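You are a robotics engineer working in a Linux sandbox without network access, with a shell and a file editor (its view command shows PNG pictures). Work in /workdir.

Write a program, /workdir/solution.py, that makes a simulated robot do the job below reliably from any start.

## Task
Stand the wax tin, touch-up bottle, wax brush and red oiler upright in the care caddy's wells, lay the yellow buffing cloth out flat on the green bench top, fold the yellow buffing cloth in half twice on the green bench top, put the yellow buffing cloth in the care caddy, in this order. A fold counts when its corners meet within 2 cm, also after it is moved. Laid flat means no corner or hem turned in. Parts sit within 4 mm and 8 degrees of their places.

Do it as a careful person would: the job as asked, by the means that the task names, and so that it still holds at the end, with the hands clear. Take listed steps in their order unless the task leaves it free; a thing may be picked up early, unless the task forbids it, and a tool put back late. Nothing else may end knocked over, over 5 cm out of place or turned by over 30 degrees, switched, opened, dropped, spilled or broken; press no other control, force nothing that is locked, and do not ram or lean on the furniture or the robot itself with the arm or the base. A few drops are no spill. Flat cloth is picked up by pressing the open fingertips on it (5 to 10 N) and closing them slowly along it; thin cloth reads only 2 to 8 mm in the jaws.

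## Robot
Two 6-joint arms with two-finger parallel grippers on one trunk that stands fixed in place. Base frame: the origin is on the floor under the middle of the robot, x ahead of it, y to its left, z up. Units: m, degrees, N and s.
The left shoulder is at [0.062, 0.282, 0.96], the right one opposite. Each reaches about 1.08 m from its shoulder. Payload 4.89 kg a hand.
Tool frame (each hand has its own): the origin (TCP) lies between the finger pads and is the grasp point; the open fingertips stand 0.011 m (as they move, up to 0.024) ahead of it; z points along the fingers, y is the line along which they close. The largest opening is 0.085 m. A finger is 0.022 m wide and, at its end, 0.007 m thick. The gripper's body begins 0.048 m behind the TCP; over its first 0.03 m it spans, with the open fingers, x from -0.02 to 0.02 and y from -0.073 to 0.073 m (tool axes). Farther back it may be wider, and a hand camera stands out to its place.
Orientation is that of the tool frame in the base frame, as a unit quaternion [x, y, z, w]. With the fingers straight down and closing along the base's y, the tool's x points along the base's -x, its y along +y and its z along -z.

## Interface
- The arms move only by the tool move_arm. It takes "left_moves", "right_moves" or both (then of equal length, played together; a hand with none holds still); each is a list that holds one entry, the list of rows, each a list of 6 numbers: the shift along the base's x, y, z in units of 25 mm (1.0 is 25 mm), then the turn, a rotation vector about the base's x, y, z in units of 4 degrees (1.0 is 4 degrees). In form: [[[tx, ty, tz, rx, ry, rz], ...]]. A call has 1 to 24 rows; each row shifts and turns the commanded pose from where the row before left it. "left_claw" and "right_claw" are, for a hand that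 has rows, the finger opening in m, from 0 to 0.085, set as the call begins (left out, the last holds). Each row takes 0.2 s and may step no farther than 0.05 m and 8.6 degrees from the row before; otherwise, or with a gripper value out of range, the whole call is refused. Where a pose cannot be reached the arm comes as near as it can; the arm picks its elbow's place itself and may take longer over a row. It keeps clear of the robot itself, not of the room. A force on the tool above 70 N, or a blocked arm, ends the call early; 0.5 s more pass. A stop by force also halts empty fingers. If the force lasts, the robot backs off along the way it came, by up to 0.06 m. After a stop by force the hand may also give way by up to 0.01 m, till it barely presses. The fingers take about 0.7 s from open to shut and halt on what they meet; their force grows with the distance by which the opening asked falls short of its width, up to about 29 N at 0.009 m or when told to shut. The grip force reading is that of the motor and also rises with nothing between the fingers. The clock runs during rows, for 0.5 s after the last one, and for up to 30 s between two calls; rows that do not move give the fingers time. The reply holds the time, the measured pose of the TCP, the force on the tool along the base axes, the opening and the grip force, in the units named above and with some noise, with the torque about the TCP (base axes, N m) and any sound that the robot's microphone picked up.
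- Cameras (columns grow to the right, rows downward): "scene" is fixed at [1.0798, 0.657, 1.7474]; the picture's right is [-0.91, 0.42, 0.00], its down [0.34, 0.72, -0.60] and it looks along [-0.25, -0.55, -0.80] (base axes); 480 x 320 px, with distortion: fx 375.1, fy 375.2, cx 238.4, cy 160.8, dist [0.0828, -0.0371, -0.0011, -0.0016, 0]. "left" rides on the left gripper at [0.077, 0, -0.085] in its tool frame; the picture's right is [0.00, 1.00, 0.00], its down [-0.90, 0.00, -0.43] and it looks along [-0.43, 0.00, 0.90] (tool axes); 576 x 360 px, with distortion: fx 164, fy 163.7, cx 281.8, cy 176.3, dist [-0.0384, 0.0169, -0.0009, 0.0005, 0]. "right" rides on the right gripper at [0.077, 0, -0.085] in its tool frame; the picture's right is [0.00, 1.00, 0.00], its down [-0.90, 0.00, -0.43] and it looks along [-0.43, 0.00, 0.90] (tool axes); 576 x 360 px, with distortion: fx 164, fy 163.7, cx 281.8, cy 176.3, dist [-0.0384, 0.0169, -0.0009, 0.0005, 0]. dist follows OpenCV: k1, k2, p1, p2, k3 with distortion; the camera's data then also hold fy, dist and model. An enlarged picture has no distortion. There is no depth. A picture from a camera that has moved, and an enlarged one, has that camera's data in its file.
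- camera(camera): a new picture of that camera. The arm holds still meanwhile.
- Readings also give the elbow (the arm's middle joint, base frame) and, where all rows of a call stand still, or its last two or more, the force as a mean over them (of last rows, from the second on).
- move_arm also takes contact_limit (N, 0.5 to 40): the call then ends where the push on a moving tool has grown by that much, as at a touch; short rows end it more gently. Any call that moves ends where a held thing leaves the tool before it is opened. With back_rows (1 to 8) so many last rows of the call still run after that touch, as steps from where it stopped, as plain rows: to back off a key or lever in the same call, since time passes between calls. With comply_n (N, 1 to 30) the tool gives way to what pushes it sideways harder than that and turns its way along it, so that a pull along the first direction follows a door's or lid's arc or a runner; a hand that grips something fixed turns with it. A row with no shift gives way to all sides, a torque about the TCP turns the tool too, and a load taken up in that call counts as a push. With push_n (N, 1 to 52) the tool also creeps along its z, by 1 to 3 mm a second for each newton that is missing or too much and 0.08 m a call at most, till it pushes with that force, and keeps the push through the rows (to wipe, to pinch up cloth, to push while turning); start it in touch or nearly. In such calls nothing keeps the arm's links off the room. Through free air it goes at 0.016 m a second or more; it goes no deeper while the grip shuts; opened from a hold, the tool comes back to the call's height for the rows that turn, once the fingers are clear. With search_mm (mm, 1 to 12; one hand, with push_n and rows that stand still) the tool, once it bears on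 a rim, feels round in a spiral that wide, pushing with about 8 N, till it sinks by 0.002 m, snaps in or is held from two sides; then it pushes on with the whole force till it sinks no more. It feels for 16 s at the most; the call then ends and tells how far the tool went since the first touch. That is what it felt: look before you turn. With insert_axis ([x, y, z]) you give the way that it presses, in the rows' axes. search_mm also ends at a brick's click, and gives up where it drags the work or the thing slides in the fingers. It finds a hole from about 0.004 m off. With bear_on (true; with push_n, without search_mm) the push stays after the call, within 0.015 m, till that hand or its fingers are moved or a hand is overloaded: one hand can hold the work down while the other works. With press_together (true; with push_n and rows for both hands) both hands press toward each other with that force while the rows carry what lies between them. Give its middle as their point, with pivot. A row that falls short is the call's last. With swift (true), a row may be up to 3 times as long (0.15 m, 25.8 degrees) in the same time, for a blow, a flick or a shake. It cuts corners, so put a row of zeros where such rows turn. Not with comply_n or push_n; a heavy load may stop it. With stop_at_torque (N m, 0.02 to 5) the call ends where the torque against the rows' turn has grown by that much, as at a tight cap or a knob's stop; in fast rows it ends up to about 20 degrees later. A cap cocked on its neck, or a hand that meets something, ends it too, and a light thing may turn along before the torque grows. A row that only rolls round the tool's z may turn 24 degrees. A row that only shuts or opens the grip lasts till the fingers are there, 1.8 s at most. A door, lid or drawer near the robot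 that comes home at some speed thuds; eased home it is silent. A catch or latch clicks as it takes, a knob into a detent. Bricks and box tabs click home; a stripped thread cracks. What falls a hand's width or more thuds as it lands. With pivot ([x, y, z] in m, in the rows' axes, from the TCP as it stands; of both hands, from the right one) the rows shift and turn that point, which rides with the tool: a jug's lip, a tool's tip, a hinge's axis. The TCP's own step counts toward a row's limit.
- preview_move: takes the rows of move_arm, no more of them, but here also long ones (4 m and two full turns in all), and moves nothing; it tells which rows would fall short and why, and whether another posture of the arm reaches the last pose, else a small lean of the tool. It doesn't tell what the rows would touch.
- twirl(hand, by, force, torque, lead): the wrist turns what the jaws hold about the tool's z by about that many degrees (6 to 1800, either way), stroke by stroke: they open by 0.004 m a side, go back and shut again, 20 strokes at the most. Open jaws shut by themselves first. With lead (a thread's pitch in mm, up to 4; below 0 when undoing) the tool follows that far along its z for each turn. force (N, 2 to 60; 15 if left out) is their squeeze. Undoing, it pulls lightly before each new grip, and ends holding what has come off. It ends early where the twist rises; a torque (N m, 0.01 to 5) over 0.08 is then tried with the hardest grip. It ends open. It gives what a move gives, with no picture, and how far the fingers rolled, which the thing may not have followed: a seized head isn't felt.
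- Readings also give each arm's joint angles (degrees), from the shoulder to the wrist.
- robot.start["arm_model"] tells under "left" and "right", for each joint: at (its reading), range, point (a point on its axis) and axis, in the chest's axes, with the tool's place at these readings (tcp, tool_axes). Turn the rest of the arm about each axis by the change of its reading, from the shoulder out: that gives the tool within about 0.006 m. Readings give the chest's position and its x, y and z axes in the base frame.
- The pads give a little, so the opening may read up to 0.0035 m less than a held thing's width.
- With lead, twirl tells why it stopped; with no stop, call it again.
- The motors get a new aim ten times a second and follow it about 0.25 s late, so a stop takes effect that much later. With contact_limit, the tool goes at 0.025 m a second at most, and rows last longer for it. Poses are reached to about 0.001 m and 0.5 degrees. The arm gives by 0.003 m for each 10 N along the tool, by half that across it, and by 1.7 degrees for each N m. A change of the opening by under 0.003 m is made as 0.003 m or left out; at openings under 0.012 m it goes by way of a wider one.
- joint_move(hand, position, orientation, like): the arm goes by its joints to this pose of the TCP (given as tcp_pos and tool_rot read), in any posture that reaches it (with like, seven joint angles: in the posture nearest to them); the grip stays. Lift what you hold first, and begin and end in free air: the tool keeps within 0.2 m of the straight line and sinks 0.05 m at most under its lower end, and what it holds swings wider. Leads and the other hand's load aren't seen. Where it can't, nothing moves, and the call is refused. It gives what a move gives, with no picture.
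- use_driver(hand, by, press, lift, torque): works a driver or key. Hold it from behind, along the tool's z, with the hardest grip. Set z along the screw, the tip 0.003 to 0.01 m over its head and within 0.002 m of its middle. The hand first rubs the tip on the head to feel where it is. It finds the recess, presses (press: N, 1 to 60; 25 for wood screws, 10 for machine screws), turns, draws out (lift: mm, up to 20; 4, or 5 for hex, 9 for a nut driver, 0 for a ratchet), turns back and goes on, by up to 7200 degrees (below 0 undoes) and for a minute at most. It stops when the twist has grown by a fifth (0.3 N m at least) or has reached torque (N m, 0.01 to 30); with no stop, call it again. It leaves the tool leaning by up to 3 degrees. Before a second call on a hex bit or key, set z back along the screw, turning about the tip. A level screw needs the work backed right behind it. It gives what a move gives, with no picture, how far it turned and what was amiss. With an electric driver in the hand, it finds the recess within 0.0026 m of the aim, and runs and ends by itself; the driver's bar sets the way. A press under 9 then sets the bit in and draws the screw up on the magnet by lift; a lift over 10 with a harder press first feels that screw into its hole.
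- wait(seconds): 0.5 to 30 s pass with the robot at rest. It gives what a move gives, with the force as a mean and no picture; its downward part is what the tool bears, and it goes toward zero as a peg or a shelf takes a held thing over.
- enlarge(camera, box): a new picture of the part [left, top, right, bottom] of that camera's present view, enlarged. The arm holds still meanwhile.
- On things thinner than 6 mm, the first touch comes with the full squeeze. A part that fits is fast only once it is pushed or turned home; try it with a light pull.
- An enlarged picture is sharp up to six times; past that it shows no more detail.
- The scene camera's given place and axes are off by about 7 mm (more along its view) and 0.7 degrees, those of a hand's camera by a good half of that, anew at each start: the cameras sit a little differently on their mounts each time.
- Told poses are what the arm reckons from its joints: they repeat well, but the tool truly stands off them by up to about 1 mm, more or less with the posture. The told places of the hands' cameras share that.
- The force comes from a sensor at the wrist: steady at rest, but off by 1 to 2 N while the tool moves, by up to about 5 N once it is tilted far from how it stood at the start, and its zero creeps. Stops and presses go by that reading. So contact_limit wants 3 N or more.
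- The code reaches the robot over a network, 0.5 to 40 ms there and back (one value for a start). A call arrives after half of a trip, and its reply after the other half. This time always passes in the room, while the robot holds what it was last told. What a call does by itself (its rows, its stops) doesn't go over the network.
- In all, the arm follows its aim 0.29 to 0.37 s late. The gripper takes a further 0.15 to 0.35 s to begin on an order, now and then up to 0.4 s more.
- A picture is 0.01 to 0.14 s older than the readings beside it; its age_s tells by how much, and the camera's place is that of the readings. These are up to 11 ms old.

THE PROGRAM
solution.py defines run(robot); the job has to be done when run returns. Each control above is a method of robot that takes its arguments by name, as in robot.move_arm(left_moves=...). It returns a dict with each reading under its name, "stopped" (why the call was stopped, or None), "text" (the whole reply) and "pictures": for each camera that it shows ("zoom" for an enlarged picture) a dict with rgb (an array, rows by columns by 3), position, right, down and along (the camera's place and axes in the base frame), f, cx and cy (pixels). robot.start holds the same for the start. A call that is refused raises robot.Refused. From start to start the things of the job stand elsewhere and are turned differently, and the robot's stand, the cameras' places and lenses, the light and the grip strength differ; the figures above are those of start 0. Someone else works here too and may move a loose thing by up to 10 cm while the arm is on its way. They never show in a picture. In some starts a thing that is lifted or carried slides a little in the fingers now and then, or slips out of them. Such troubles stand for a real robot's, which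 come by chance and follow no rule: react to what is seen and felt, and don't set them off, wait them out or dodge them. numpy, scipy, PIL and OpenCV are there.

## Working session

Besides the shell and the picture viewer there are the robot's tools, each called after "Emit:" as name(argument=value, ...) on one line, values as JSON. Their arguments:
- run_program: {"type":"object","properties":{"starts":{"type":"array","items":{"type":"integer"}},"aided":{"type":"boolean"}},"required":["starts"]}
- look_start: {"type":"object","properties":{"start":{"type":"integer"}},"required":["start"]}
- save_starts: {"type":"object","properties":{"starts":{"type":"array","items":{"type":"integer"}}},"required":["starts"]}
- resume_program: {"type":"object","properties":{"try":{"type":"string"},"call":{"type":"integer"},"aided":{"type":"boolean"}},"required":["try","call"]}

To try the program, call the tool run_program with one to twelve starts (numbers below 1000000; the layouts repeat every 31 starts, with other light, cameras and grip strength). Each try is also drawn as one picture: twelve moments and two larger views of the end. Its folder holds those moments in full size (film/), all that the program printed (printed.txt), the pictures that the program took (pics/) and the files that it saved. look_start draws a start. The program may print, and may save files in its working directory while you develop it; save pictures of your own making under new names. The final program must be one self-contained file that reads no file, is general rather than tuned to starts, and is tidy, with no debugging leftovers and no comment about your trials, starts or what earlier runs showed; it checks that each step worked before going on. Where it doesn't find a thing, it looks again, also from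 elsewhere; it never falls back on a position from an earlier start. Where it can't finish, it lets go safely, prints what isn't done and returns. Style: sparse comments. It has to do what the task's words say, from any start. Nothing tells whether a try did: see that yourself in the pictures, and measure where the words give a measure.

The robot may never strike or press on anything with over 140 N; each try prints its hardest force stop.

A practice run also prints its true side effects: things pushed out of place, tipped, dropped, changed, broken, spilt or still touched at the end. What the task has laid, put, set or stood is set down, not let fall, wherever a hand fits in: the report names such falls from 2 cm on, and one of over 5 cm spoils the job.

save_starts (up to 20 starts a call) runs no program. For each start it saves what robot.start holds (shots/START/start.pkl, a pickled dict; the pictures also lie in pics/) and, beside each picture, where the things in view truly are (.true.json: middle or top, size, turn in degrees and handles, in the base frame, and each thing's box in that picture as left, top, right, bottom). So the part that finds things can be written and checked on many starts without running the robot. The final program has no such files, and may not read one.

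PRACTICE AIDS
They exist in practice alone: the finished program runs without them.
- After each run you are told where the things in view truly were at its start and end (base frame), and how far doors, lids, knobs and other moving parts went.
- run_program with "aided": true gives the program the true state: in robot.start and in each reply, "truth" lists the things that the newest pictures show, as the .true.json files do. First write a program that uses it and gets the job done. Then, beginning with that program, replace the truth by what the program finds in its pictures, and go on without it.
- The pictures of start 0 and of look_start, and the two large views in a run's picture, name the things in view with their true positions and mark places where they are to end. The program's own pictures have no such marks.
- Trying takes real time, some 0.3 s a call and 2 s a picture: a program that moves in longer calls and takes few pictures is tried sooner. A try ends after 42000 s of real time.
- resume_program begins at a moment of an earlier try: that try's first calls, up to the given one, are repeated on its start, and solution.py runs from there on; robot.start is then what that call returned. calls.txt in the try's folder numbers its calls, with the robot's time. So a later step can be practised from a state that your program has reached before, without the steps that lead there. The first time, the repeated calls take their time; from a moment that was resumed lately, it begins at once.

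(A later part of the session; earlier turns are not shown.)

```bash
cd /workdir && wc -l src/*.py && cat src/g_clothsee.py src/h_cloth.py
```

```text
   78 src/a_base.py
  125 src/b_arm.py
  123 src/c_view.py
  233 src/d_rig.py
  283 src/e_see.py
  310 src/f_items.py
   97 src/g_clothsee.py
  418 src/h_cloth.py
  161 src/i_fold.py
   76 src/z_run.py
 1904 total


# ---------------------------------------------------------------- seeing the cloth

CLOTH = 0.336
Corner = namedtuple('Corner', 'point inward angle flaw')


def yellow_contour(view):
    red, blue, _ = view.tints().transpose(2, 0, 1)
    mask = cv2.morphologyEx(((red > .22) & (blue < -.27)).astype(np.uint8), cv2.MORPH_CLOSE, np.ones((3, 3), np.uint8))
    contours = cv2.findContours(mask, cv2.RETR_EXTERNAL, cv2.CHAIN_APPROX_NONE)[0]
    contour = max(contours, key=cv2.contourArea, default=None)
    if contour is None or cv2.contourArea(contour) < 150:
        raise Trouble('the cloth is not in view')
    return contour[:, 0].astype(float)


def outline(view, height=.002):
    """The cloth's outline on the bench, anticlockwise, a point every millimetre."""
    P = view.on(yellow_contour(view), BENCH_Z + height)
    P = gaussian_filter1d(P, 1., axis=0, mode='wrap')
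    if cv2.contourArea(P[:, :2].astype(np.float32), True) < 0:
        P = P[::-1]
    P = np.vstack([P, P[:1]])
    along = np.r_[0, np.cumsum(norm(np.diff(P, axis=0)))]
    return np.stack([np.interp(np.arange(0, along[-1], .001), along, P[:, i]) for i in range(3)], -1)


def area(P):
    return cv2.contourArea(P[:, :2].astype(np.float32))


def fit_line(points):
    """Middle, direction (first point to last) and scatter."""
    middle = points.mean(0)
    _, spread, axes = np.linalg.svd(points - middle, full_matrices=False)
    return middle, axes[0] * np.sign(axes[0] @ (points[-1] - points[0])), spread[1] / np.sqrt(len(points))


def meet(p, d, q, e):
    return p + d * cross(q - p, e)[2] / (cross(d, e)[2] + 1e-9)


def corners_of(view, P):
    """Pointed places of an outline, those most like a flat corner of the cloth first."""
    ahead, behind = np.roll(P, -16, 0) - P, np.roll(P, 16, 0) - P
    bend = np.where(np.cross(ahead, behind)[:, 2] > 0, angle(ahead, behind), 180)
    tints = view.tints()
    found = []
    for i in np.flatnonzero((bend == minimum_filter1d(bend, 25, mode='wrap')) & (bend < 145)):
        (p, d, rough_a), (q, e, rough_b) = [fit_line(P[(i + s * np.arange(5, 30)) % len(P)]) for s in (1, -1)]
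        opening, inward = angle(d, e), unit(unit(p - P[i]) + unit(q - P[i]))
        near = P[(i + np.arange(-8, 9)) % len(P)]
        point = near[np.argmin(near @ inward)]
        around = point + .01 * heading(azimuth(-inward) + span(90, 30))
        if (sample(tints, view.px(around))[:, 1] > -.2).mean() < .8:
            continue
        inside = point + np.vstack([r * heading(azimuth(inward) + span(30, 10)) for r in (.012, .02, .028, .036)])
        blunt = min(norm(near - meet(p, d, q, e)).min(), .02)
        flaw = (max(blunt - .0015, 0) / .002 + max(rough_a + rough_b - .0005, 0) / .001 + max(opening - 97, 0) / 12
                + max(78 - opening, 0) / 20 + sample(tints, view.px(inside))[:, 2].std() / .12)
        found.append(Corner(point, inward, opening, flaw))
    return sorted(found, key=lambda c: c.flaw)


def quadrangle(P):
    """The four corners, anticlockwise, of the straight sides that fit an outline best."""
    a = np.argmax(norm(P - P.mean(0)))
    P = np.roll(P, -a, 0)
    c = np.argmax(norm(P - P[0]))
    offset = np.cross(P[c] - P[0], P - P[0])[:, 2]
    ends = [0, np.argmin(offset), c, np.argmax(offset), len(P)]
    if min(np.diff(ends)) < 40:
        return None
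    lines = [fit_line(P[i + (j - i) // 8:j - (j - i) // 8])[:2] for i, j in zip(ends, ends[1:])]
    return np.array([meet(*lines[i - 1], *lines[i]) for i in range(4)])


def sides(Q):
    return norm(np.roll(Q, -1, 0) - Q)


def bluntness(P, Q):
    """How far the outline stays from each corner of its quadrangle."""
    return norm(P - Q[:, None]).min(1)


def misfit(P, short, long):
    """How far an outline is from a rectangle with sharp corners; up to 1 it is one."""
    Q = quadrangle(P)
    if Q is None:
        return 99.
    errors = min((np.roll(sides(Q), k) - (short, long, short, long) for k in (0, 1)), key=norm)
    skew = abs(norm(Q[0] - Q[2]) - norm(Q[1] - Q[3]))
    note('   shape', (sides(Q) * 1000).round(), 'blunt %.0f skew %.0f area %.3f' % (bluntness(P, Q).max() * 1000, skew * 1000, area(P) / CLOTH ** 2))  #DEV
    return max(bluntness(P, Q).max() / .008, abs(errors).max() / .009, skew / .03, abs(area(P) - area(Q)) / .002)


# ---------------------------------------------------------------- handling the cloth

JAW = .044
INSET = .032
PRESS = .0015 * UP  # the arm gives this much under about 5 N
ROUNDS = 24


def caddy_left(world):
    return caddy_points(world.caddy[None], cube(vec(0, 0), *CADDY_HALF), 0)[0, :, 1].max()


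def work_middle(world):
    """Where the cloth is to lie flat: at the front of the bench, left of the caddy."""
    return above((world.front + .2, min(max(caddy_left(world) + .26, .11), world.left - .2)), 0)


def holds(rig, hand):
    return .0012 < rig.width(hand) < .018


def need_hold(rig, *hands):
    for hand in hands:
        if not holds(rig, hand):
            raise Trouble(f'the cloth is not in the {hand} hand')


def survey(rig, spot=None, half=.25, hand='left'):
    """Look down on the cloth, from elsewhere if it is not wholly in view; gives the picture and the outline."""
    spot = work_middle(rig.world) if spot is None else spot
    if not holds(rig, OTHER[hand]):
        rig.park(OTHER[hand])
    rig.rise([hand], .12)
    for _ in range(3):
        eye = vec(min(spot[0] + .02, .95), SIDE[hand] * np.clip(SIDE[hand] * spot[1], 0, .5), BENCH_Z + .14 + half / 2)
        rig.reach(hand, pointing(hand, eye, 0), .085)
        view = rig.picture(hand, cube(spot, half, half, 0))
        try:
            P = outline(view)
            if view.shows(P).all():
                break
        except Trouble:
            pass
        P = outline(rig.picture(hand))
        spot, half = (P.min(0) + P.max(0)) / 2, half + .04
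    else:
        raise Trouble('the cloth is not wholly in view')
    show_cloth(rig, view, P)  #DEV
    return view, P


def on_cloth(point, yaw, lean, jaw):
    """The pose with both fingertips on the bench, either side of a point."""
    R = tool(yaw, lean)
    edge = .0095 * np.clip(lean / 10, -1, 1) * R[:, 0]
    return above(point, .001) - edge - tip(jaw) * R[:, 2], R


def corner_pose(rig, hand, corner, facing, slant, jaw=JAW):
    """Astride the hem that runs most nearly along a heading, clear of the corner's tip, the outer finger just off it."""
    half = np.clip(corner.angle / 2, 20, 45)
    options = [(abs(wrap(yaw - facing)) / 2 + abs(lean - slant), side, yaw, lean) for side in (1, -1) for lean in range(-39, 40, 3)
               for yaw in azimuth(corner.inward) + side * half + vec(0, 180)]
    for _, side, yaw, lean in sorted(options):
        hem = azimuth(corner.inward) + side * half
        point = corner.point + INSET * heading(hem) + (jaw / 2 - .002) * heading(hem - 90 * side)
        pose = on_cloth(point, yaw, lean, jaw)
        if (reachable(hand, pose, 20) and reachable(hand, shifted(pose, .125 * UP), 12)
                and rig.world.clearance(arm_balls(hand, pose, jaw)) > .003):
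            return pose
    raise Trouble(f'the {hand} hand cannot get at the corner at {corner.point.round(2)}')


def line_pose(rig, hand, point, along, jaw):
    """Astride a line, as upright as the arm allows."""
    for lean in range(0, 40, 2):
        for yaw in sorted(azimuth(along) + vec(0, 180), key=lambda yaw: abs(wrap(yaw - radial(hand, point)))):
            pose = on_cloth(point, yaw, lean, jaw)
            if (reachable(hand, pose) and reachable(hand, shifted(pose, .2 * UP), 10)
                    and rig.world.clearance(arm_balls(hand, pose, jaw)) > .003):
                return pose
    raise Trouble(f'the {hand} hand cannot get at the cloth')


def closer_look(rig, hand, corner):
    view = rig.picture(hand, cube(corner.point, .06, .06, 0))
    P = outline(view)
    if norm(P - corner.point).min() > .03:
        raise Trouble('the corner is not where it was')
    near = [c for c in corners_of(view, P) if norm(c.point - corner.point) < .035]
    corner = min(near, key=lambda c: c.flaw + norm(c.point - corner.point) / .015,
                 default=corner._replace(point=P[np.argmin(norm(P - corner.point))]))
    show_corner(rig, hand, view, corner)  #DEV
    return corner


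def touch_down(rig, poses, jaw):
    """Set the fingertips on the cloth; gives the poses at which they met it."""
    rig.move({hand: [shifted(pose, .05 * UP), shifted(pose, .012 * UP)] for hand, pose in poses.items()},
             .14, dict.fromkeys(poses, jaw))
    for hand, pose in poses.items():
        rig.move({hand: [shifted(pose, -.006 * UP)]}, touch=4)
    return {hand: (rig.pose(hand)[0] - pose[0])[2] * UP for hand, pose in poses.items()}


def press_and_close(rig, poses, jaw):
    """Press the open fingertips on the cloth and close them along it."""
    touch_down(rig, poses, jaw)
    rig.still(dict.fromkeys(poses, jaw), 1, push_n=7)
    rig.still(dict.fromkeys(poses, 0), 3, push_n=7)
    note('   pinch', *['%s %.4f lean %.0f' % (h, rig.width(h), angle(p[1][:, 2], -UP)) for h, p in poses.items()])  #DEV
    return all(holds(rig, hand) for hand in poses)


def pinch(rig, hand, corner, facing, slant=0):
    """Take a corner, with a larger bite after each miss; gives the corner as last seen."""
    for jaw in (JAW, .054, .066):
        rig.rise([hand], .085)
        rig.reach(hand, shifted(corner_pose(rig, hand, corner, facing, slant, jaw), .09 * UP), .07)
        corner = closer_look(rig, hand, corner)
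        if press_and_close(rig, {hand: corner_pose(rig, hand, corner, facing, slant, jaw)}, jaw):
            return corner
        rig.still({hand: jaw})
    raise Trouble('the corner will not be pinched')


def let_go(rig, *hands, jaw=JAW):
    rig.still({hand: jaw for hand in hands}, 4)
    rig.rise(hands, .09, speed=.15)


def slide(rig, paths, jaw):
    """Press fingertips on the cloth and lead them through poses; a hand that holds it lets go only in its turn."""
    depth = {}
    for hand, path in paths.items():
        if holds(rig, hand):
            let_go(rig, hand, jaw=.05)
        rig.reach(hand, shifted(path[0], .07 * UP), jaw)
        depth.update(touch_down(rig, {hand: path[0]}, jaw))
    note('   slide', {h: (round(depth[h][2] * 1000, 1), rig.now[h + '_wrist_force'][2], round(norm(attitude(h, p[-1])[1]))) for h, p in paths.items()})  #DEV
    rig.move({hand: [shifted(pose, depth[hand] - PRESS) for pose in path] for hand, path in paths.items()}, .05, rest=1)
    note('   slid', {h: rig.now[h + '_wrist_force'] for h in paths})  #DEV
    rig.rise(paths, .07, speed=.15)


def carry(rig, stops, speed=.2):
    """Lead the holding hands through stops: for each hand a list of (fingertip point, yaw)."""
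    rig.move({hand: [pointing(hand, *stop) for stop in path] for hand, path in stops.items()}, speed)
    need_hold(rig, *stops)


def carry_between(rig, middles, length, speed=.15):
    """The same for both hands side by side, a length apart."""
    carry(rig, {hand: [(middle + vec(0, s * length / 2, 0), rig.yaw(hand)) for middle in middles]
                for hand, s in SIDE.items()}, speed)


def stretch(rig):
    """Hold the cloth up between the hands and draw it just taut; gives the span."""
    middle = work_middle(rig.world) + (-.03, 0, .35)
    rig.rise(SIDE, .06)
    line, start = rig.tips('left') - rig.tips('right'), (rig.tips('left') + rig.tips('right')) / 2
    length, slant = max(norm(line), .2), azimuth(line)
    if length > norm(line) and rig.move({hand: [shifted(rig.pose(hand), s * (length * unit(line) - line) / 2)]
                                         for hand, s in SIDE.items()}, .015, touch=4):
        raise Trouble('the hands hold the cloth too close together')
    slack = np.clip(length - .01, .2, .33)
    carry(rig, {hand: [(start + t * (middle - start) + s * (length + t * (slack - length)) / 2 * heading(slant + t * (90 - slant)),
                        rig.yaw(hand) + t * (90 - slant)) for t in (.25, .5, .75, 1)] for hand, s in SIDE.items()})
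    rig.move({hand: [pointing(hand, middle + vec(0, s * .21, 0), rig.yaw(hand))] for hand, s in SIDE.items()}, .007, touch=3)
    need_hold(rig, *SIDE)
    length = norm(rig.tips('left') - rig.tips('right'))
    note('   taut %.3f' % length, rig.width('left'), rig.width('right'), 'yaws %.0f %.0f' % (rig.yaw('left'), rig.yaw('right')), 'F', rig.now['left_wrist_force'][1], rig.now['right_wrist_force'][1])  #DEV
    show_cloth(rig)  #DEV
    return length - .006


def hanging_length(rig, hand):
    """How far the cloth hangs below a hand, seen from the other one."""
    top = rig.tips(hand)
    view = rig.picture(OTHER[hand])
    rays = view.ray(yellow_contour(view))
    level = unit((top - view.pos) * (1, 1, 0))
    heights = view.pos[2] + rays[:, 2] * ((top - view.pos) @ level) / np.maximum(rays @ level, .1)
    return float(np.clip(top[2] - heights.min(), .15, .46))


def take_tip(rig, hand, spot, way, facing):
    """Look round a spot and pinch the corner that sticks out farthest along a way."""
    rig.rise([hand], .1)
    for _ in range(3):
        rig.reach(hand, pointing(hand, above(spot + (.02, 0, 0) + .02 * way, .16), 0), .085)
        view = rig.picture(hand, cube(spot, .14, .14, 0))
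        P = outline(view)
        spot = P[np.argmax(P @ way)]
        if view.shows(cube(spot, .015, .015, 0)).all():
            break
    tips = [c for c in corners_of(view, P) if (spot - c.point) @ way < .07 and c.inward @ way < 0]
    keep(view, tips, None, 'tip')  #DEV
    return pinch(rig, hand, max(tips, key=lambda c: c.point @ way / .012 - c.flaw, default=Corner(spot, -way, 90, 0)), facing)


def draw_out(rig, corner):
    """Hang the cloth up, trail it and take its end, hand over hand, till opposite corners are held."""
    hand = 'left'
    corner = pinch(rig, hand, corner, azimuth(corner.inward) + 30)
    for last in (False, False, False, True):
        way = vec(0, SIDE[hand], 0)
        spot = above((rig.world.front + .15, min(work_middle(rig.world)[1] - .14 * SIDE[hand], .32)), 0)
        yaw = wrap(rig.yaw(hand) + azimuth(-way) - azimuth(corner.inward))
        watch = spot + (-.22, 0, .24) - .16 * way
        rig.rise([hand], .12)
        rig.reach(OTHER[hand], (watch, tool(azimuth(spot - watch), 65)), .085)
        rig.move({hand: [pointing(hand, above(spot, .48), yaw)]}, rest=2)
        need_hold(rig, hand)
        length = hanging_length(rig, hand)
        note('   hangs %.3f' % length, hand)  #DEV
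        show_cloth(rig)  #DEV
        whole = last or length > .365
        stops = [(0, length + .01), (.08, length - .05), (.22, length - .1), (.3, max(length - .22, .06))]
        carry(rig, {hand: [(above(spot + ahead * way, height), yaw) for ahead, height in stops]}, .16)
        if not whole:
            carry(rig, {hand: [(above(spot + .3 * way, .012), yaw)]})
            let_go(rig, hand)
            rig.park(hand)
        hand = OTHER[hand]
        corner = take_tip(rig, hand, spot + .06 * way, -way, -60 * SIDE[hand])
        if whole:
            return


def take_hem(rig, length):
    """Lay the cloth down doubled over the held diagonal and move the left hand to its far corner."""
    middle = work_middle(rig.world)
    carry_between(rig, [middle + (x, 0, z) for x, z in ((0, .29), (-.06, .21), (-.14, .05), (-.14, .008))], length)
    let_go(rig, 'left')
    show_cloth(rig)  #DEV
    take_tip(rig, 'left', middle + (.04, 0, 0), vec(1, 0, 0), -135)


def lay_away(rig, length):
    """With a hem taut between the hands, draw the cloth over the front edge onto the bench."""
    edge = above((rig.world.front, work_middle(rig.world)[1]), 0)
    carry_between(rig, [edge + (x, 0, z) for x, z in ((-.04, .345), (-.04, .26), (.335, .008))], length)
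    show_cloth(rig)  #DEV
    let_go(rig, *SIDE)


def lay_toward(rig, length):
    """Trail the cloth toward the front edge and let the held hem drop over it, so that the pinches open."""
    edge = above((rig.world.front, work_middle(rig.world)[1]), 0)
    far = min(np.sqrt(1.06 ** 2 - (edge[1] - length / 2 + .42) ** 2) + .06 - edge[0], .37)
    carry_between(rig, [edge + (far, 0, .345)], length, .18)
    rig.call('wait', seconds=1.)
    carry_between(rig, [edge + (x, 0, z) for x, z in ((far, .325), (far - .12, .25), (.02, .04), (-.04, .005))], length, .2)
    show_cloth(rig)  #DEV
    let_go(rig, 'left', jaw=.05)
    P = survey(rig, work_middle(rig.world) - (.04, 0, 0))[1]
    note('   on bench %.2f' % (area(np.maximum(P, (edge[0], -9, 0))) / CLOTH ** 2))  #DEV
    if area(np.maximum(P, (edge[0], -9, 0))) < .52 * CLOTH ** 2:
        raise Trouble('too much of the cloth hangs over the edge')
    draw_back(rig, P)


def inner_points(P):
    """A raster of points over an outline, and how far inside it each lies."""
    points = grid(*[np.arange(low, high + .001, .004) for low, high in zip(P.min(0), P.max(0))]).reshape(-1, 3)
    polygon = P[::3, :2].astype(np.float32)
    return points, np.array([cv2.pointPolygonTest(polygon, (x, y), True) for x, y, _ in points])


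def draw_back(rig, P):
    """Press the fingertips on the far corners and draw the cloth clear of the front edge."""
    points, inside = inner_points(P)
    left, right = [points[np.argmax(points @ (1, s, 0) + 9 * np.minimum(inside, .028))] for s in SIDE.values()]
    if norm(left - right) < .14:
        raise Trouble('the far hem is bunched up')
    paths = {}
    for (hand, s), here in zip(SIDE.items(), (left, right)):
        there = vec(rig.world.front + CLOTH, (left[1] + right[1] + s * (norm(left - right) + .001)) / 2, 0)
        options = [[on_cloth(point, radial(hand, there), lean, .03) for point in (here, there)] for lean in range(0, 50, 3)]
        paths[hand] = next((path for path in options if reachable(hand, shifted(path[1], .07 * UP))), options[-1])
    slide(rig, paths, .03)


def stroke_out(rig, corner, inward):
    """Stroke outward just above the cloth and press its corner, which may have curled up."""
    hand = 'left' if corner[1] > 0 else 'right'
    yaw = radial(hand, corner) + wrap(azimuth(inward) + 90 - radial(hand, corner), 180)
    end = pointing(hand, above(corner + .008 * inward, .001), yaw)
    start = shifted(end, .06 * inward)
    rig.park(OTHER[hand])
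    rig.rise([hand], .06)
    depth = touch_down(rig, {hand: start}, 0)[hand]
    rig.move({hand: [shifted(start, depth + .003 * UP), shifted(end, depth + .003 * UP), shifted(end, depth - PRESS)]}, .05, rest=8)
    rig.rise([hand], .06)


def make_room(a, b):
    """How far two hands lean apart to take corners that lie close together."""
    return np.interp(norm(a.point - b.point), (.15, .25), (21, 0))


def hem_pairs(rig, corners, shortest):
    """Pairs of corners (left hand's, right hand's) that may end one hem, likeliest first."""
    pairs = []
    for a, b in product(corners, corners):
        line = a.point - b.point
        way = np.sign(cross(line, a.inward + b.inward)[2])
        if shortest < norm(line) < CLOTH + .03 and 10 < azimuth(line) < 150:
            try:
                poses = [corner_pose(rig, hand, c, azimuth(-SIDE[hand] * line), make_room(a, b)) for hand, c in zip(SIDE, (a, b))]
            except Trouble:
                continue
            if gap(*[arm_balls(hand, pose, .07) for hand, pose in zip(SIDE, poses)]) > .025:
                square = (angle(a.inward, heading(azimuth(-line) - 45 * way))
                          + angle(b.inward, heading(azimuth(line) + 45 * way)))
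                askew = sum(abs(R[:, 1] @ unit(line)) for _, R in poses)
                remote = max(a.point[0], b.point[0]) - rig.world.front
                pairs.append((a.flaw + b.flaw + (abs(CLOTH - norm(line)) + remote) / .05 + square / 40 + 2 * askew + way, a, b))
    note('   pairs', [(round(float(p[0]), 1), int(1000 * norm(p[1].point - p[2].point)), round(float(p[1].point[0] + p[2].point[0]) / 2, 2)) for p in sorted(pairs, key=lambda pair: pair[0])[:3]])  #DEV
    return [pair[1:] for pair in sorted(pairs, key=lambda pair: pair[0])]


def bring_home(rig, hand):
    """Lift the held cloth clear of everything and lower it onto the free part of the bench."""
    middle = work_middle(rig.world)
    rig.rise([hand], .2, speed=.15)
    stops = above(rig.tips(hand), .46), middle + .46 * UP, middle + .28 * UP, middle + (0, SIDE[hand] * .08, .015)
    carry(rig, {hand: [(stop, rig.yaw(hand)) for stop in stops]}, .16)


def give_up_hold(rig):
    """Let go of the cloth where it lies safe, and draw both hands back."""
    held = [hand for hand in SIDE if holds(rig, hand)]
    keeper = next((hand for hand in held if rig.tips(hand)[2] > BENCH_Z + .03 or rig.tips(hand)[0] < rig.world.front - .02), None)
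    for hand in sorted(SIDE, key=lambda hand: hand == keeper):
        if hand == keeper:
            with suppress(Trouble):
                bring_home(rig, hand)
        with suppress(Trouble):
            let_go(rig, hand, jaw=max(rig.width(hand), JAW))
            rig.park(hand)


def fetch(rig):
    """Bring back a cloth that has come to lie in the caddy or beside it, out of the left hand's reach."""
    world = rig.world
    P = survey(rig, in_caddy(world.caddy, 0, TRAY_ROW, BENCH_Z), .3, 'right')[1]
    spots, inside = inner_points(P)
    room = np.minimum(np.maximum(world.caddy_distance(spots), -world.tray_distance(spots)), distance_to_posts(world, spots, None) / 2)
    spot = spots[np.argmax(np.minimum(inside, room - .015))]
    pose = shifted(line_pose(rig, 'right', spot, heading(world.caddy[2] + 90), .06), (ground(world, 'wax tin', spot) - BENCH_Z) * UP)
    rig.reach('right', shifted(pose, .12 * UP), .06)
    if not press_and_close(rig, {'right': pose}, .06):
        raise Trouble('the cloth will not be pinched')
    bring_home(rig, 'right')
    let_go(rig, 'right')


def inspect(rig):
    """Look at the cloth; if it lies open, draw it clear of the front edge and stroke out its corners."""
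    view, P = survey(rig)
    if area(P) > .7 * CLOTH ** 2 and P[:, 0].min() < rig.world.front + .005:
        note('   redraw')  #DEV
        draw_back(rig, P)
        view, P = survey(rig)
    Q = quadrangle(P)
    if Q is not None and area(P) > .93 * CLOTH ** 2:
        misfit(P, CLOTH, CLOTH)  #DEV
        rough = Q if area(P) > .97 * CLOTH ** 2 else Q[bluntness(P, Q) > .008]
        for corner in rough[np.argsort(-rough[:, 1])]:
            note('   brush')  #DEV
            stroke_out(rig, corner, unit(Q.mean(0) - corner))
        if len(rough):
            view, P = survey(rig)
    return view, P


def spread(rig):
    """Lay the cloth out flat: roughly at first, then in passes from its two near corners."""
    mishaps = passes = 0
    for attempt in range(ROUNDS):
        try:
            view, P = inspect(rig)
            note('ROUND', attempt, 'call', rig.n)  #DEV
            if misfit(P, CLOTH, CLOTH) < 1.1:
                return
            corners = corners_of(view, P)
            promising = area(P) > .45 * CLOTH ** 2 and passes < 7 and mishaps < 3
            pairs = hem_pairs(rig, corners[:8], .3 if passes else .15) if promising else []
            if pairs:
                a, b = pairs[mishaps // 2 % len(pairs)]
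                pinch(rig, 'left', a, azimuth(b.point - a.point), make_room(a, b))
                pinch(rig, 'right', b, azimuth(a.point - b.point), make_room(a, b))
                passes += 1
            elif corners:
                draw_out(rig, corners[mishaps % len(corners)])
                passes = 0
            else:
                raise Trouble('the cloth shows no corner')
            length = stretch(rig)
            if length > .315:
                take_hem(rig, length)
                passes, length = 0, stretch(rig)
            note('   lay', 'toward' if passes % 2 else 'away')  #DEV
            # Laying away turns the cloth over, which brings up what is tucked under.
            (lay_toward if passes % 2 else lay_away)(rig, length)
            mishaps = 0
        except Trouble:
            note('TROUBLE', __import__('sys').exc_info()[1])  #DEV
            give_up_hold(rig)
            mishaps += 1
            if mishaps > 6:
                raise
    raise Trouble('the cloth does not lie flat')
```

```bash
cd /workdir && cat src/i_fold.py src/z_run.py
```

```text
# ---------------------------------------------------------------- folding and stowing

HALF = CLOTH / 2
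SPLAY, CARRY_LEAN = 8, 42
SHELF_JAW, BITE, SIDE_INSET = .036, .026, .02
CREEP = .004  # how far the top half draws back as the folded cloth is laid in the tray


def in_order(Q):
    """Corners from the near right one on, anticlockwise."""
    return np.roll(Q, -np.argmin(Q[:, 0] + Q[:, 1]), 0)


def first_fold(rig, Q, jaw=.05):
    """Pinch both ends of the line that halves the cloth, lift it and lay it down with the halves trailing."""
    a, b, c, d = in_order(Q)
    middle, line = above(Q.mean(0), 0), (c + d - a - b) / 2
    poses = {hand: line_pose(rig, hand, middle + s * (line / 2 - .016 * unit(line)), line, jaw) for hand, s in SIDE.items()}
    note('   fold', {h: (p[0][:2].round(2).tolist(), round(attitude(h, p)[0]), round(norm(attitude(h, p)[1]))) for h, p in poses.items()})  #DEV
    for hand, pose in poses.items():
        rig.reach(hand, shifted(pose, .09 * UP), jaw)
    if not press_and_close(rig, poses, jaw):
        raise Trouble('the fold line will not be pinched')
    edge, T = above((rig.world.front, max(caddy_left(rig.world) + .22, .08)), 0), turn(UP, 90 - azimuth(line))
    stops = [edge + (x, 0, z) for x, z in ((-.06, HALF + .025), (.02, HALF - .04), (HALF + .03, .006))]
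    paths = {hand: [(stop + T @ (p - middle), T @ R) for stop in stops] for hand, (p, R) in poses.items()}
    rig.move({hand: [shifted(poses[hand], (HALF + .025) * UP), path[0]] for hand, path in paths.items()}, .12, rest=3)
    show_cloth(rig)  #DEV
    need_hold(rig, *SIDE)
    rig.move({hand: path[1:] for hand, path in paths.items()}, .1)
    let_go(rig, *SIDE, jaw=.03)


def check_fold(Q, width):
    """Judge by the sides of a fold whose corners lie at the front how well these meet."""
    right, _, left, near = sides(in_order(Q))
    note('   gap %.0f' % (1000 * np.hypot(2 * (max(left, right) - HALF), near - width)), (sides(in_order(Q)) * 1000).round())  #DEV
    if np.hypot(2 * (max(left, right) - HALF), near - width) > .018:
        raise Trouble('the corners of the fold do not meet')


def turn_strip(rig, Q):
    """Turn the folded strip end-on to the front edge, its closed side to the left."""
    check_fold(Q, CLOTH)
    a, b, c, d = in_order(Q)
    start, slant = Q.mean(0), azimuth(c + d - a - b)
    goal = above((rig.world.front + HALF + .01, max(caddy_left(rig.world) + .14, .06)), 0)
    stops = [(start + (goal - start) * (min(2 * t, 1), t * t, 0), slant + t * (180 - slant)) for t in np.linspace(0, 1, 7)]
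    slide(rig, {'left': [on_cloth(middle + .12 * heading(course), course - 180, 20, .03) for middle, course in stops],
                'right': [pointing('right', middle - .12 * heading(course), course - 180) for middle, course in stops]}, .03)


def level(hand, point, lean, jaw=0.):
    """Fingers closing up and down, pitched to point away from the robot, with the lower one's tip at a point."""
    R = turn(heading(-90), lean) @ tool(-90 * SIDE[hand], SPLAY)
    return point + jaw / 2 * SIDE[hand] * R[:, 1] - tip(jaw) * R[:, 2], R


def feed(rig, corner, aside, overhang, handle):
    """Hold the right hand's lower finger flush with the bench, slide a corner of the cloth onto it and grip."""
    shelf = above((rig.world.front - .004, corner[1] + aside), -.003)
    rig.reach('right', level('right', shelf + (-.06, -.08, .15), 30, SHELF_JAW), SHELF_JAW)
    rig.move({'right': [level('right', shelf + by, 84, SHELF_JAW) for by in (vec(-.05, -.03, .03), vec(-.012, 0, 0))]})
    rig.move({'right': [level('right', shelf, 84, SHELF_JAW)]}, touch=4)
    shift = vec(rig.world.front - overhang - corner[0], 0, 0)
    slide(rig, {'left': [on_cloth(point, 0, 0, .05) for point in (handle, handle + shift)]}, .05)
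    show_cloth(rig)  #DEV
    keep(rig.picture('right', cube(shelf + (0, .04, 0), .06, .1, .04)), tag='level')  #DEV
    rig.still({'right': 0}, 3)
    note('   level grip', rig.width('right'))  #DEV
    need_hold(rig, 'right')
    return shelf[1]


def second_fold(rig, Q):
    """Take the strip's near end by its faces, lay the strip out and bring that end back over it."""
    a, b, c, d = in_order(Q)
    y = feed(rig, a, SIDE_INSET, BITE + .005, (a + d) / 2 + .075 * unit(b - a))
    apart = HALF - 2 * SIDE_INSET
    grip = above((rig.world.front - .004, y + apart), 0)
    rig.move({'left': [level('left', grip + by, lean, .05) for by, lean in
                       ((vec(-.04, .04, .12), 20), (vec(-.05, 0, -.005), 60), (vec(-.03, 0, -.022), 60))]}, claw={'left': .05})
    rig.move({'left': [level('left', grip + (-.003, 0, z), 60, .05) for z in (-.022, 0)]}, .06)
    keep(rig.picture('left', cube(grip - (0, .04, 0), .06, .1, .04)), tag='level')  #DEV
    rig.still({'left': 0}, 3)
    note('   level grip', rig.width('left'))  #DEV
    show_cloth(rig)  #DEV

    def lead(right, along, stops, speed):
        need_hold(rig, *SIDE)
        rig.move({hand: [level(hand, right + (hand == 'left') * apart * along + (x, 0, z), lean) for x, z, lean in stops]
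                  for hand in SIDE}, speed, rest=1)
        show_cloth(rig)  #DEV

    right = above((rig.world.front, y), 0)
    lead(right, heading(90), ((0, .05, 58), (.05, .22, 30), (.05, .34, 25), (-.04, .34, 25)), .15)
    lead(right, heading(90), ((-.04, .26, 25), (.28, .1, 30), (.19, .125, 30)), .13)
    near = {hand: closer_look(rig, hand, Corner(right + (.02, apart / 2 + s * HALF / 2, 0), heading(-45 * s), 90, 0)).point
            for hand, s in SIDE.items()}
    along = unit(near['left'] - near['right'])
    goal = above(near['right'] + (SIDE_INSET - CREEP) * along + (BITE - CREEP) * cross(along, UP), 0)
    lead(goal, along, ((.07, .075, 45), (0, .018, 58)), .08)
    rig.still(dict.fromkeys(SIDE, .02), 3)
    rig.move({hand: [shifted(rig.pose(hand), vec(*by)) for by in ((-.04, 0, .01), (-.04, 0, .08))] for hand in SIDE}, .1)


def turn_stack(rig, Q):
    """Turn the folded cloth till its own four corners, the near right ones, point at the front edge."""
    check_fold(Q, HALF)
    stack, middle = in_order(Q)[0], Q.mean(0)
    twist = wrap(180 + SPLAY - azimuth(stack - middle))
    goal = above((rig.world.front + norm(stack - middle) + .005, max(middle[1], caddy_left(rig.world) + .13)), 0)
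    slide(rig, {'left': [on_cloth(middle, -twist, 0, .07), on_cloth(goal, 0, 0, .07)]}, .07)


def tray_path(rig, start):
    """The best way from a pose to trail the hanging cloth along a diagonal of the tray and draw back.

    The fingers stay leant to the same side throughout, so that the cloth's weight keeps its layers together.
    """
    middle = in_caddy(rig.world.caddy, 0, TRAY_ROW, FLOOR_Z)
    half = HALF / np.sqrt(2)
    hang = 2 * half - .035
    options = [(abs(wrap(yaw - 180 - radial('right', middle))) / 4 - lean, yaw, lean)
               for yaw in rig.world.caddy[2] + vec(45, 135, 225, 315) for lean in range(10, 41, 5)]
    for _, yaw, last in sorted(options):
        end = middle + (hang - half - .002) * heading(yaw) + .014 * UP
        stops = [(hang - .02, hang + .09, CARRY_LEAN), (hang - .02, hang + .02, CARRY_LEAN), (hang - .06, hang - .04, CARRY_LEAN),
                 (.07, .06, CARRY_LEAN), (0, 0, last), (-.02, .035, last), (-.02, .1, last)]
        path = [(end - back * heading(yaw) + height * UP - tip(0) * R[:, 2], R)
                for back, height, lean in stops for R in [tool(yaw - 90, lean, yaw + 180)]]
        if (reachable('right', path[1], 12) and rig.world.clearance(arm_balls('right', path[4], .03)) > .002
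                and not rig.fault(rig.track({'right': path}, .24, {'right': start}), {'right': .03})):
            note('   tray way %.0f (%.0f) lean %d' % (wrap(yaw - rig.world.caddy[2]), yaw, last))  #DEV
            return path
    raise Trouble('the right hand cannot bring the cloth into the caddy')


def stow(rig, Q):
    """Take the cloth's four corners by their faces and trail it into the tray."""
    stack = Q[np.argmin(Q[:, 0])]
    y = feed(rig, stack, .004, .04, (stack + 3 * Q.mean(0)) / 4)
    rig.park('left')
    rig.move({'right': [level('right', above((rig.world.front + x, y), z), lean) for x, z, lean in
                        ((0, .04, 80), (.03, .14, 50), (.08, .28, CARRY_LEAN))]}, .12)
    show_cloth(rig)  #DEV
    path = tray_path(rig, rig.pose('right'))
    need_hold(rig, 'right')
    rig.move({'right': path[:2]}, .15, rest=3)
    need_hold(rig, 'right')
    rig.move({'right': path[2:5]}, .1)
    show_cloth(rig)  #DEV
    rig.still({'right': .03}, 4)
    rig.move({'right': path[5:]}, .1, skip=['caddy'])
    view = survey(rig, in_caddy(rig.world.caddy, 0, TRAY_ROW, BENCH_Z), .16, 'right')[0]
    P = outline(view, .012)
    note('   in tray %.0f misfit %.1f' % (1000 * rig.world.tray_distance(P).max(), misfit(P, HALF, HALF)))  #DEV
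    if rig.world.tray_distance(P).max() > .01 or misfit(P, HALF, HALF) > 3:
        raise Trouble('the cloth does not lie folded in the tray')


# ---------------------------------------------------------------- the job

# each step with the rectangle that the cloth has to show before it
CLOTH_STEPS = ((first_fold, CLOTH, CLOTH), (turn_strip, HALF, CLOTH), (second_fold, HALF, CLOTH),
               (turn_stack, HALF, HALF), (stow, HALF, HALF))


def fill_wells(rig):
    find_items(rig.world, look_over(rig))
    for name in ITEMS:
        stand_in_well(rig, name)
    del rig.world.posts['cloth']


def cloth_step(rig, step, short, long):
    """Do a step if the cloth has the right shape, and again if a mishap has left it as it lay."""
    before = None
    for _ in range(3):
        P = survey(rig)[1]
        note('STEP', step.__name__, rig.n)  #DEV
        if misfit(P, short, long) > 1.7 or before is not None and bluntness(P, before).max() > .02:
            raise Trouble('the cloth does not lie as it should')
        before = quadrangle(P)
        try:
            return step(rig, before)
        except Trouble as trouble:
            note('TROUBLE', trouble)  #DEV
            give_up_hold(rig)
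    raise Trouble('the cloth cannot be folded and stowed')


def fold_and_stow(rig):
    """Whenever the cloth comes out wrong, begin again by spreading it."""
    for attempt in range(4):
        try:
            if attempt and not within_left_reach(rig):
                fetch(rig)
            spread(rig)
            note('FLAT', rig.n)  #DEV
            for step, short, long in CLOTH_STEPS:
                if step is turn_stack:
                    look_over(rig)
                cloth_step(rig, step, short, long)
            note('STOWED', rig.n)  #DEV
            return
        except Trouble as trouble:
            note('TROUBLE', trouble)  #DEV
            last = trouble
            give_up_hold(rig)
    raise last


def within_left_reach(rig):
    with suppress(Trouble):
        P = survey(rig)[1]
        return rig.world.caddy_distance(P).min() > 0 and P[:, 1].mean() > -.08
    return False


def run(robot):
    rig = Rig(robot)
    try:
        for hand in SIDE:
            rig.calibrate(hand)
        fill_wells(rig)
        note('ITEMS DONE', rig.n, rig.now['time_s'])  #DEV
        fold_and_stow(rig)
    except Trouble as trouble:
        missing = [name for name in ITEMS if name not in rig.world.seated]
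        print(f'Stopped because {trouble}. Not done:', *[f'standing the {name} in its well;' for name in missing],
              'folding the cloth and putting it in the caddy.')
    for hand in SIDE:
        with suppress(Trouble):
            rig.park(hand)
```

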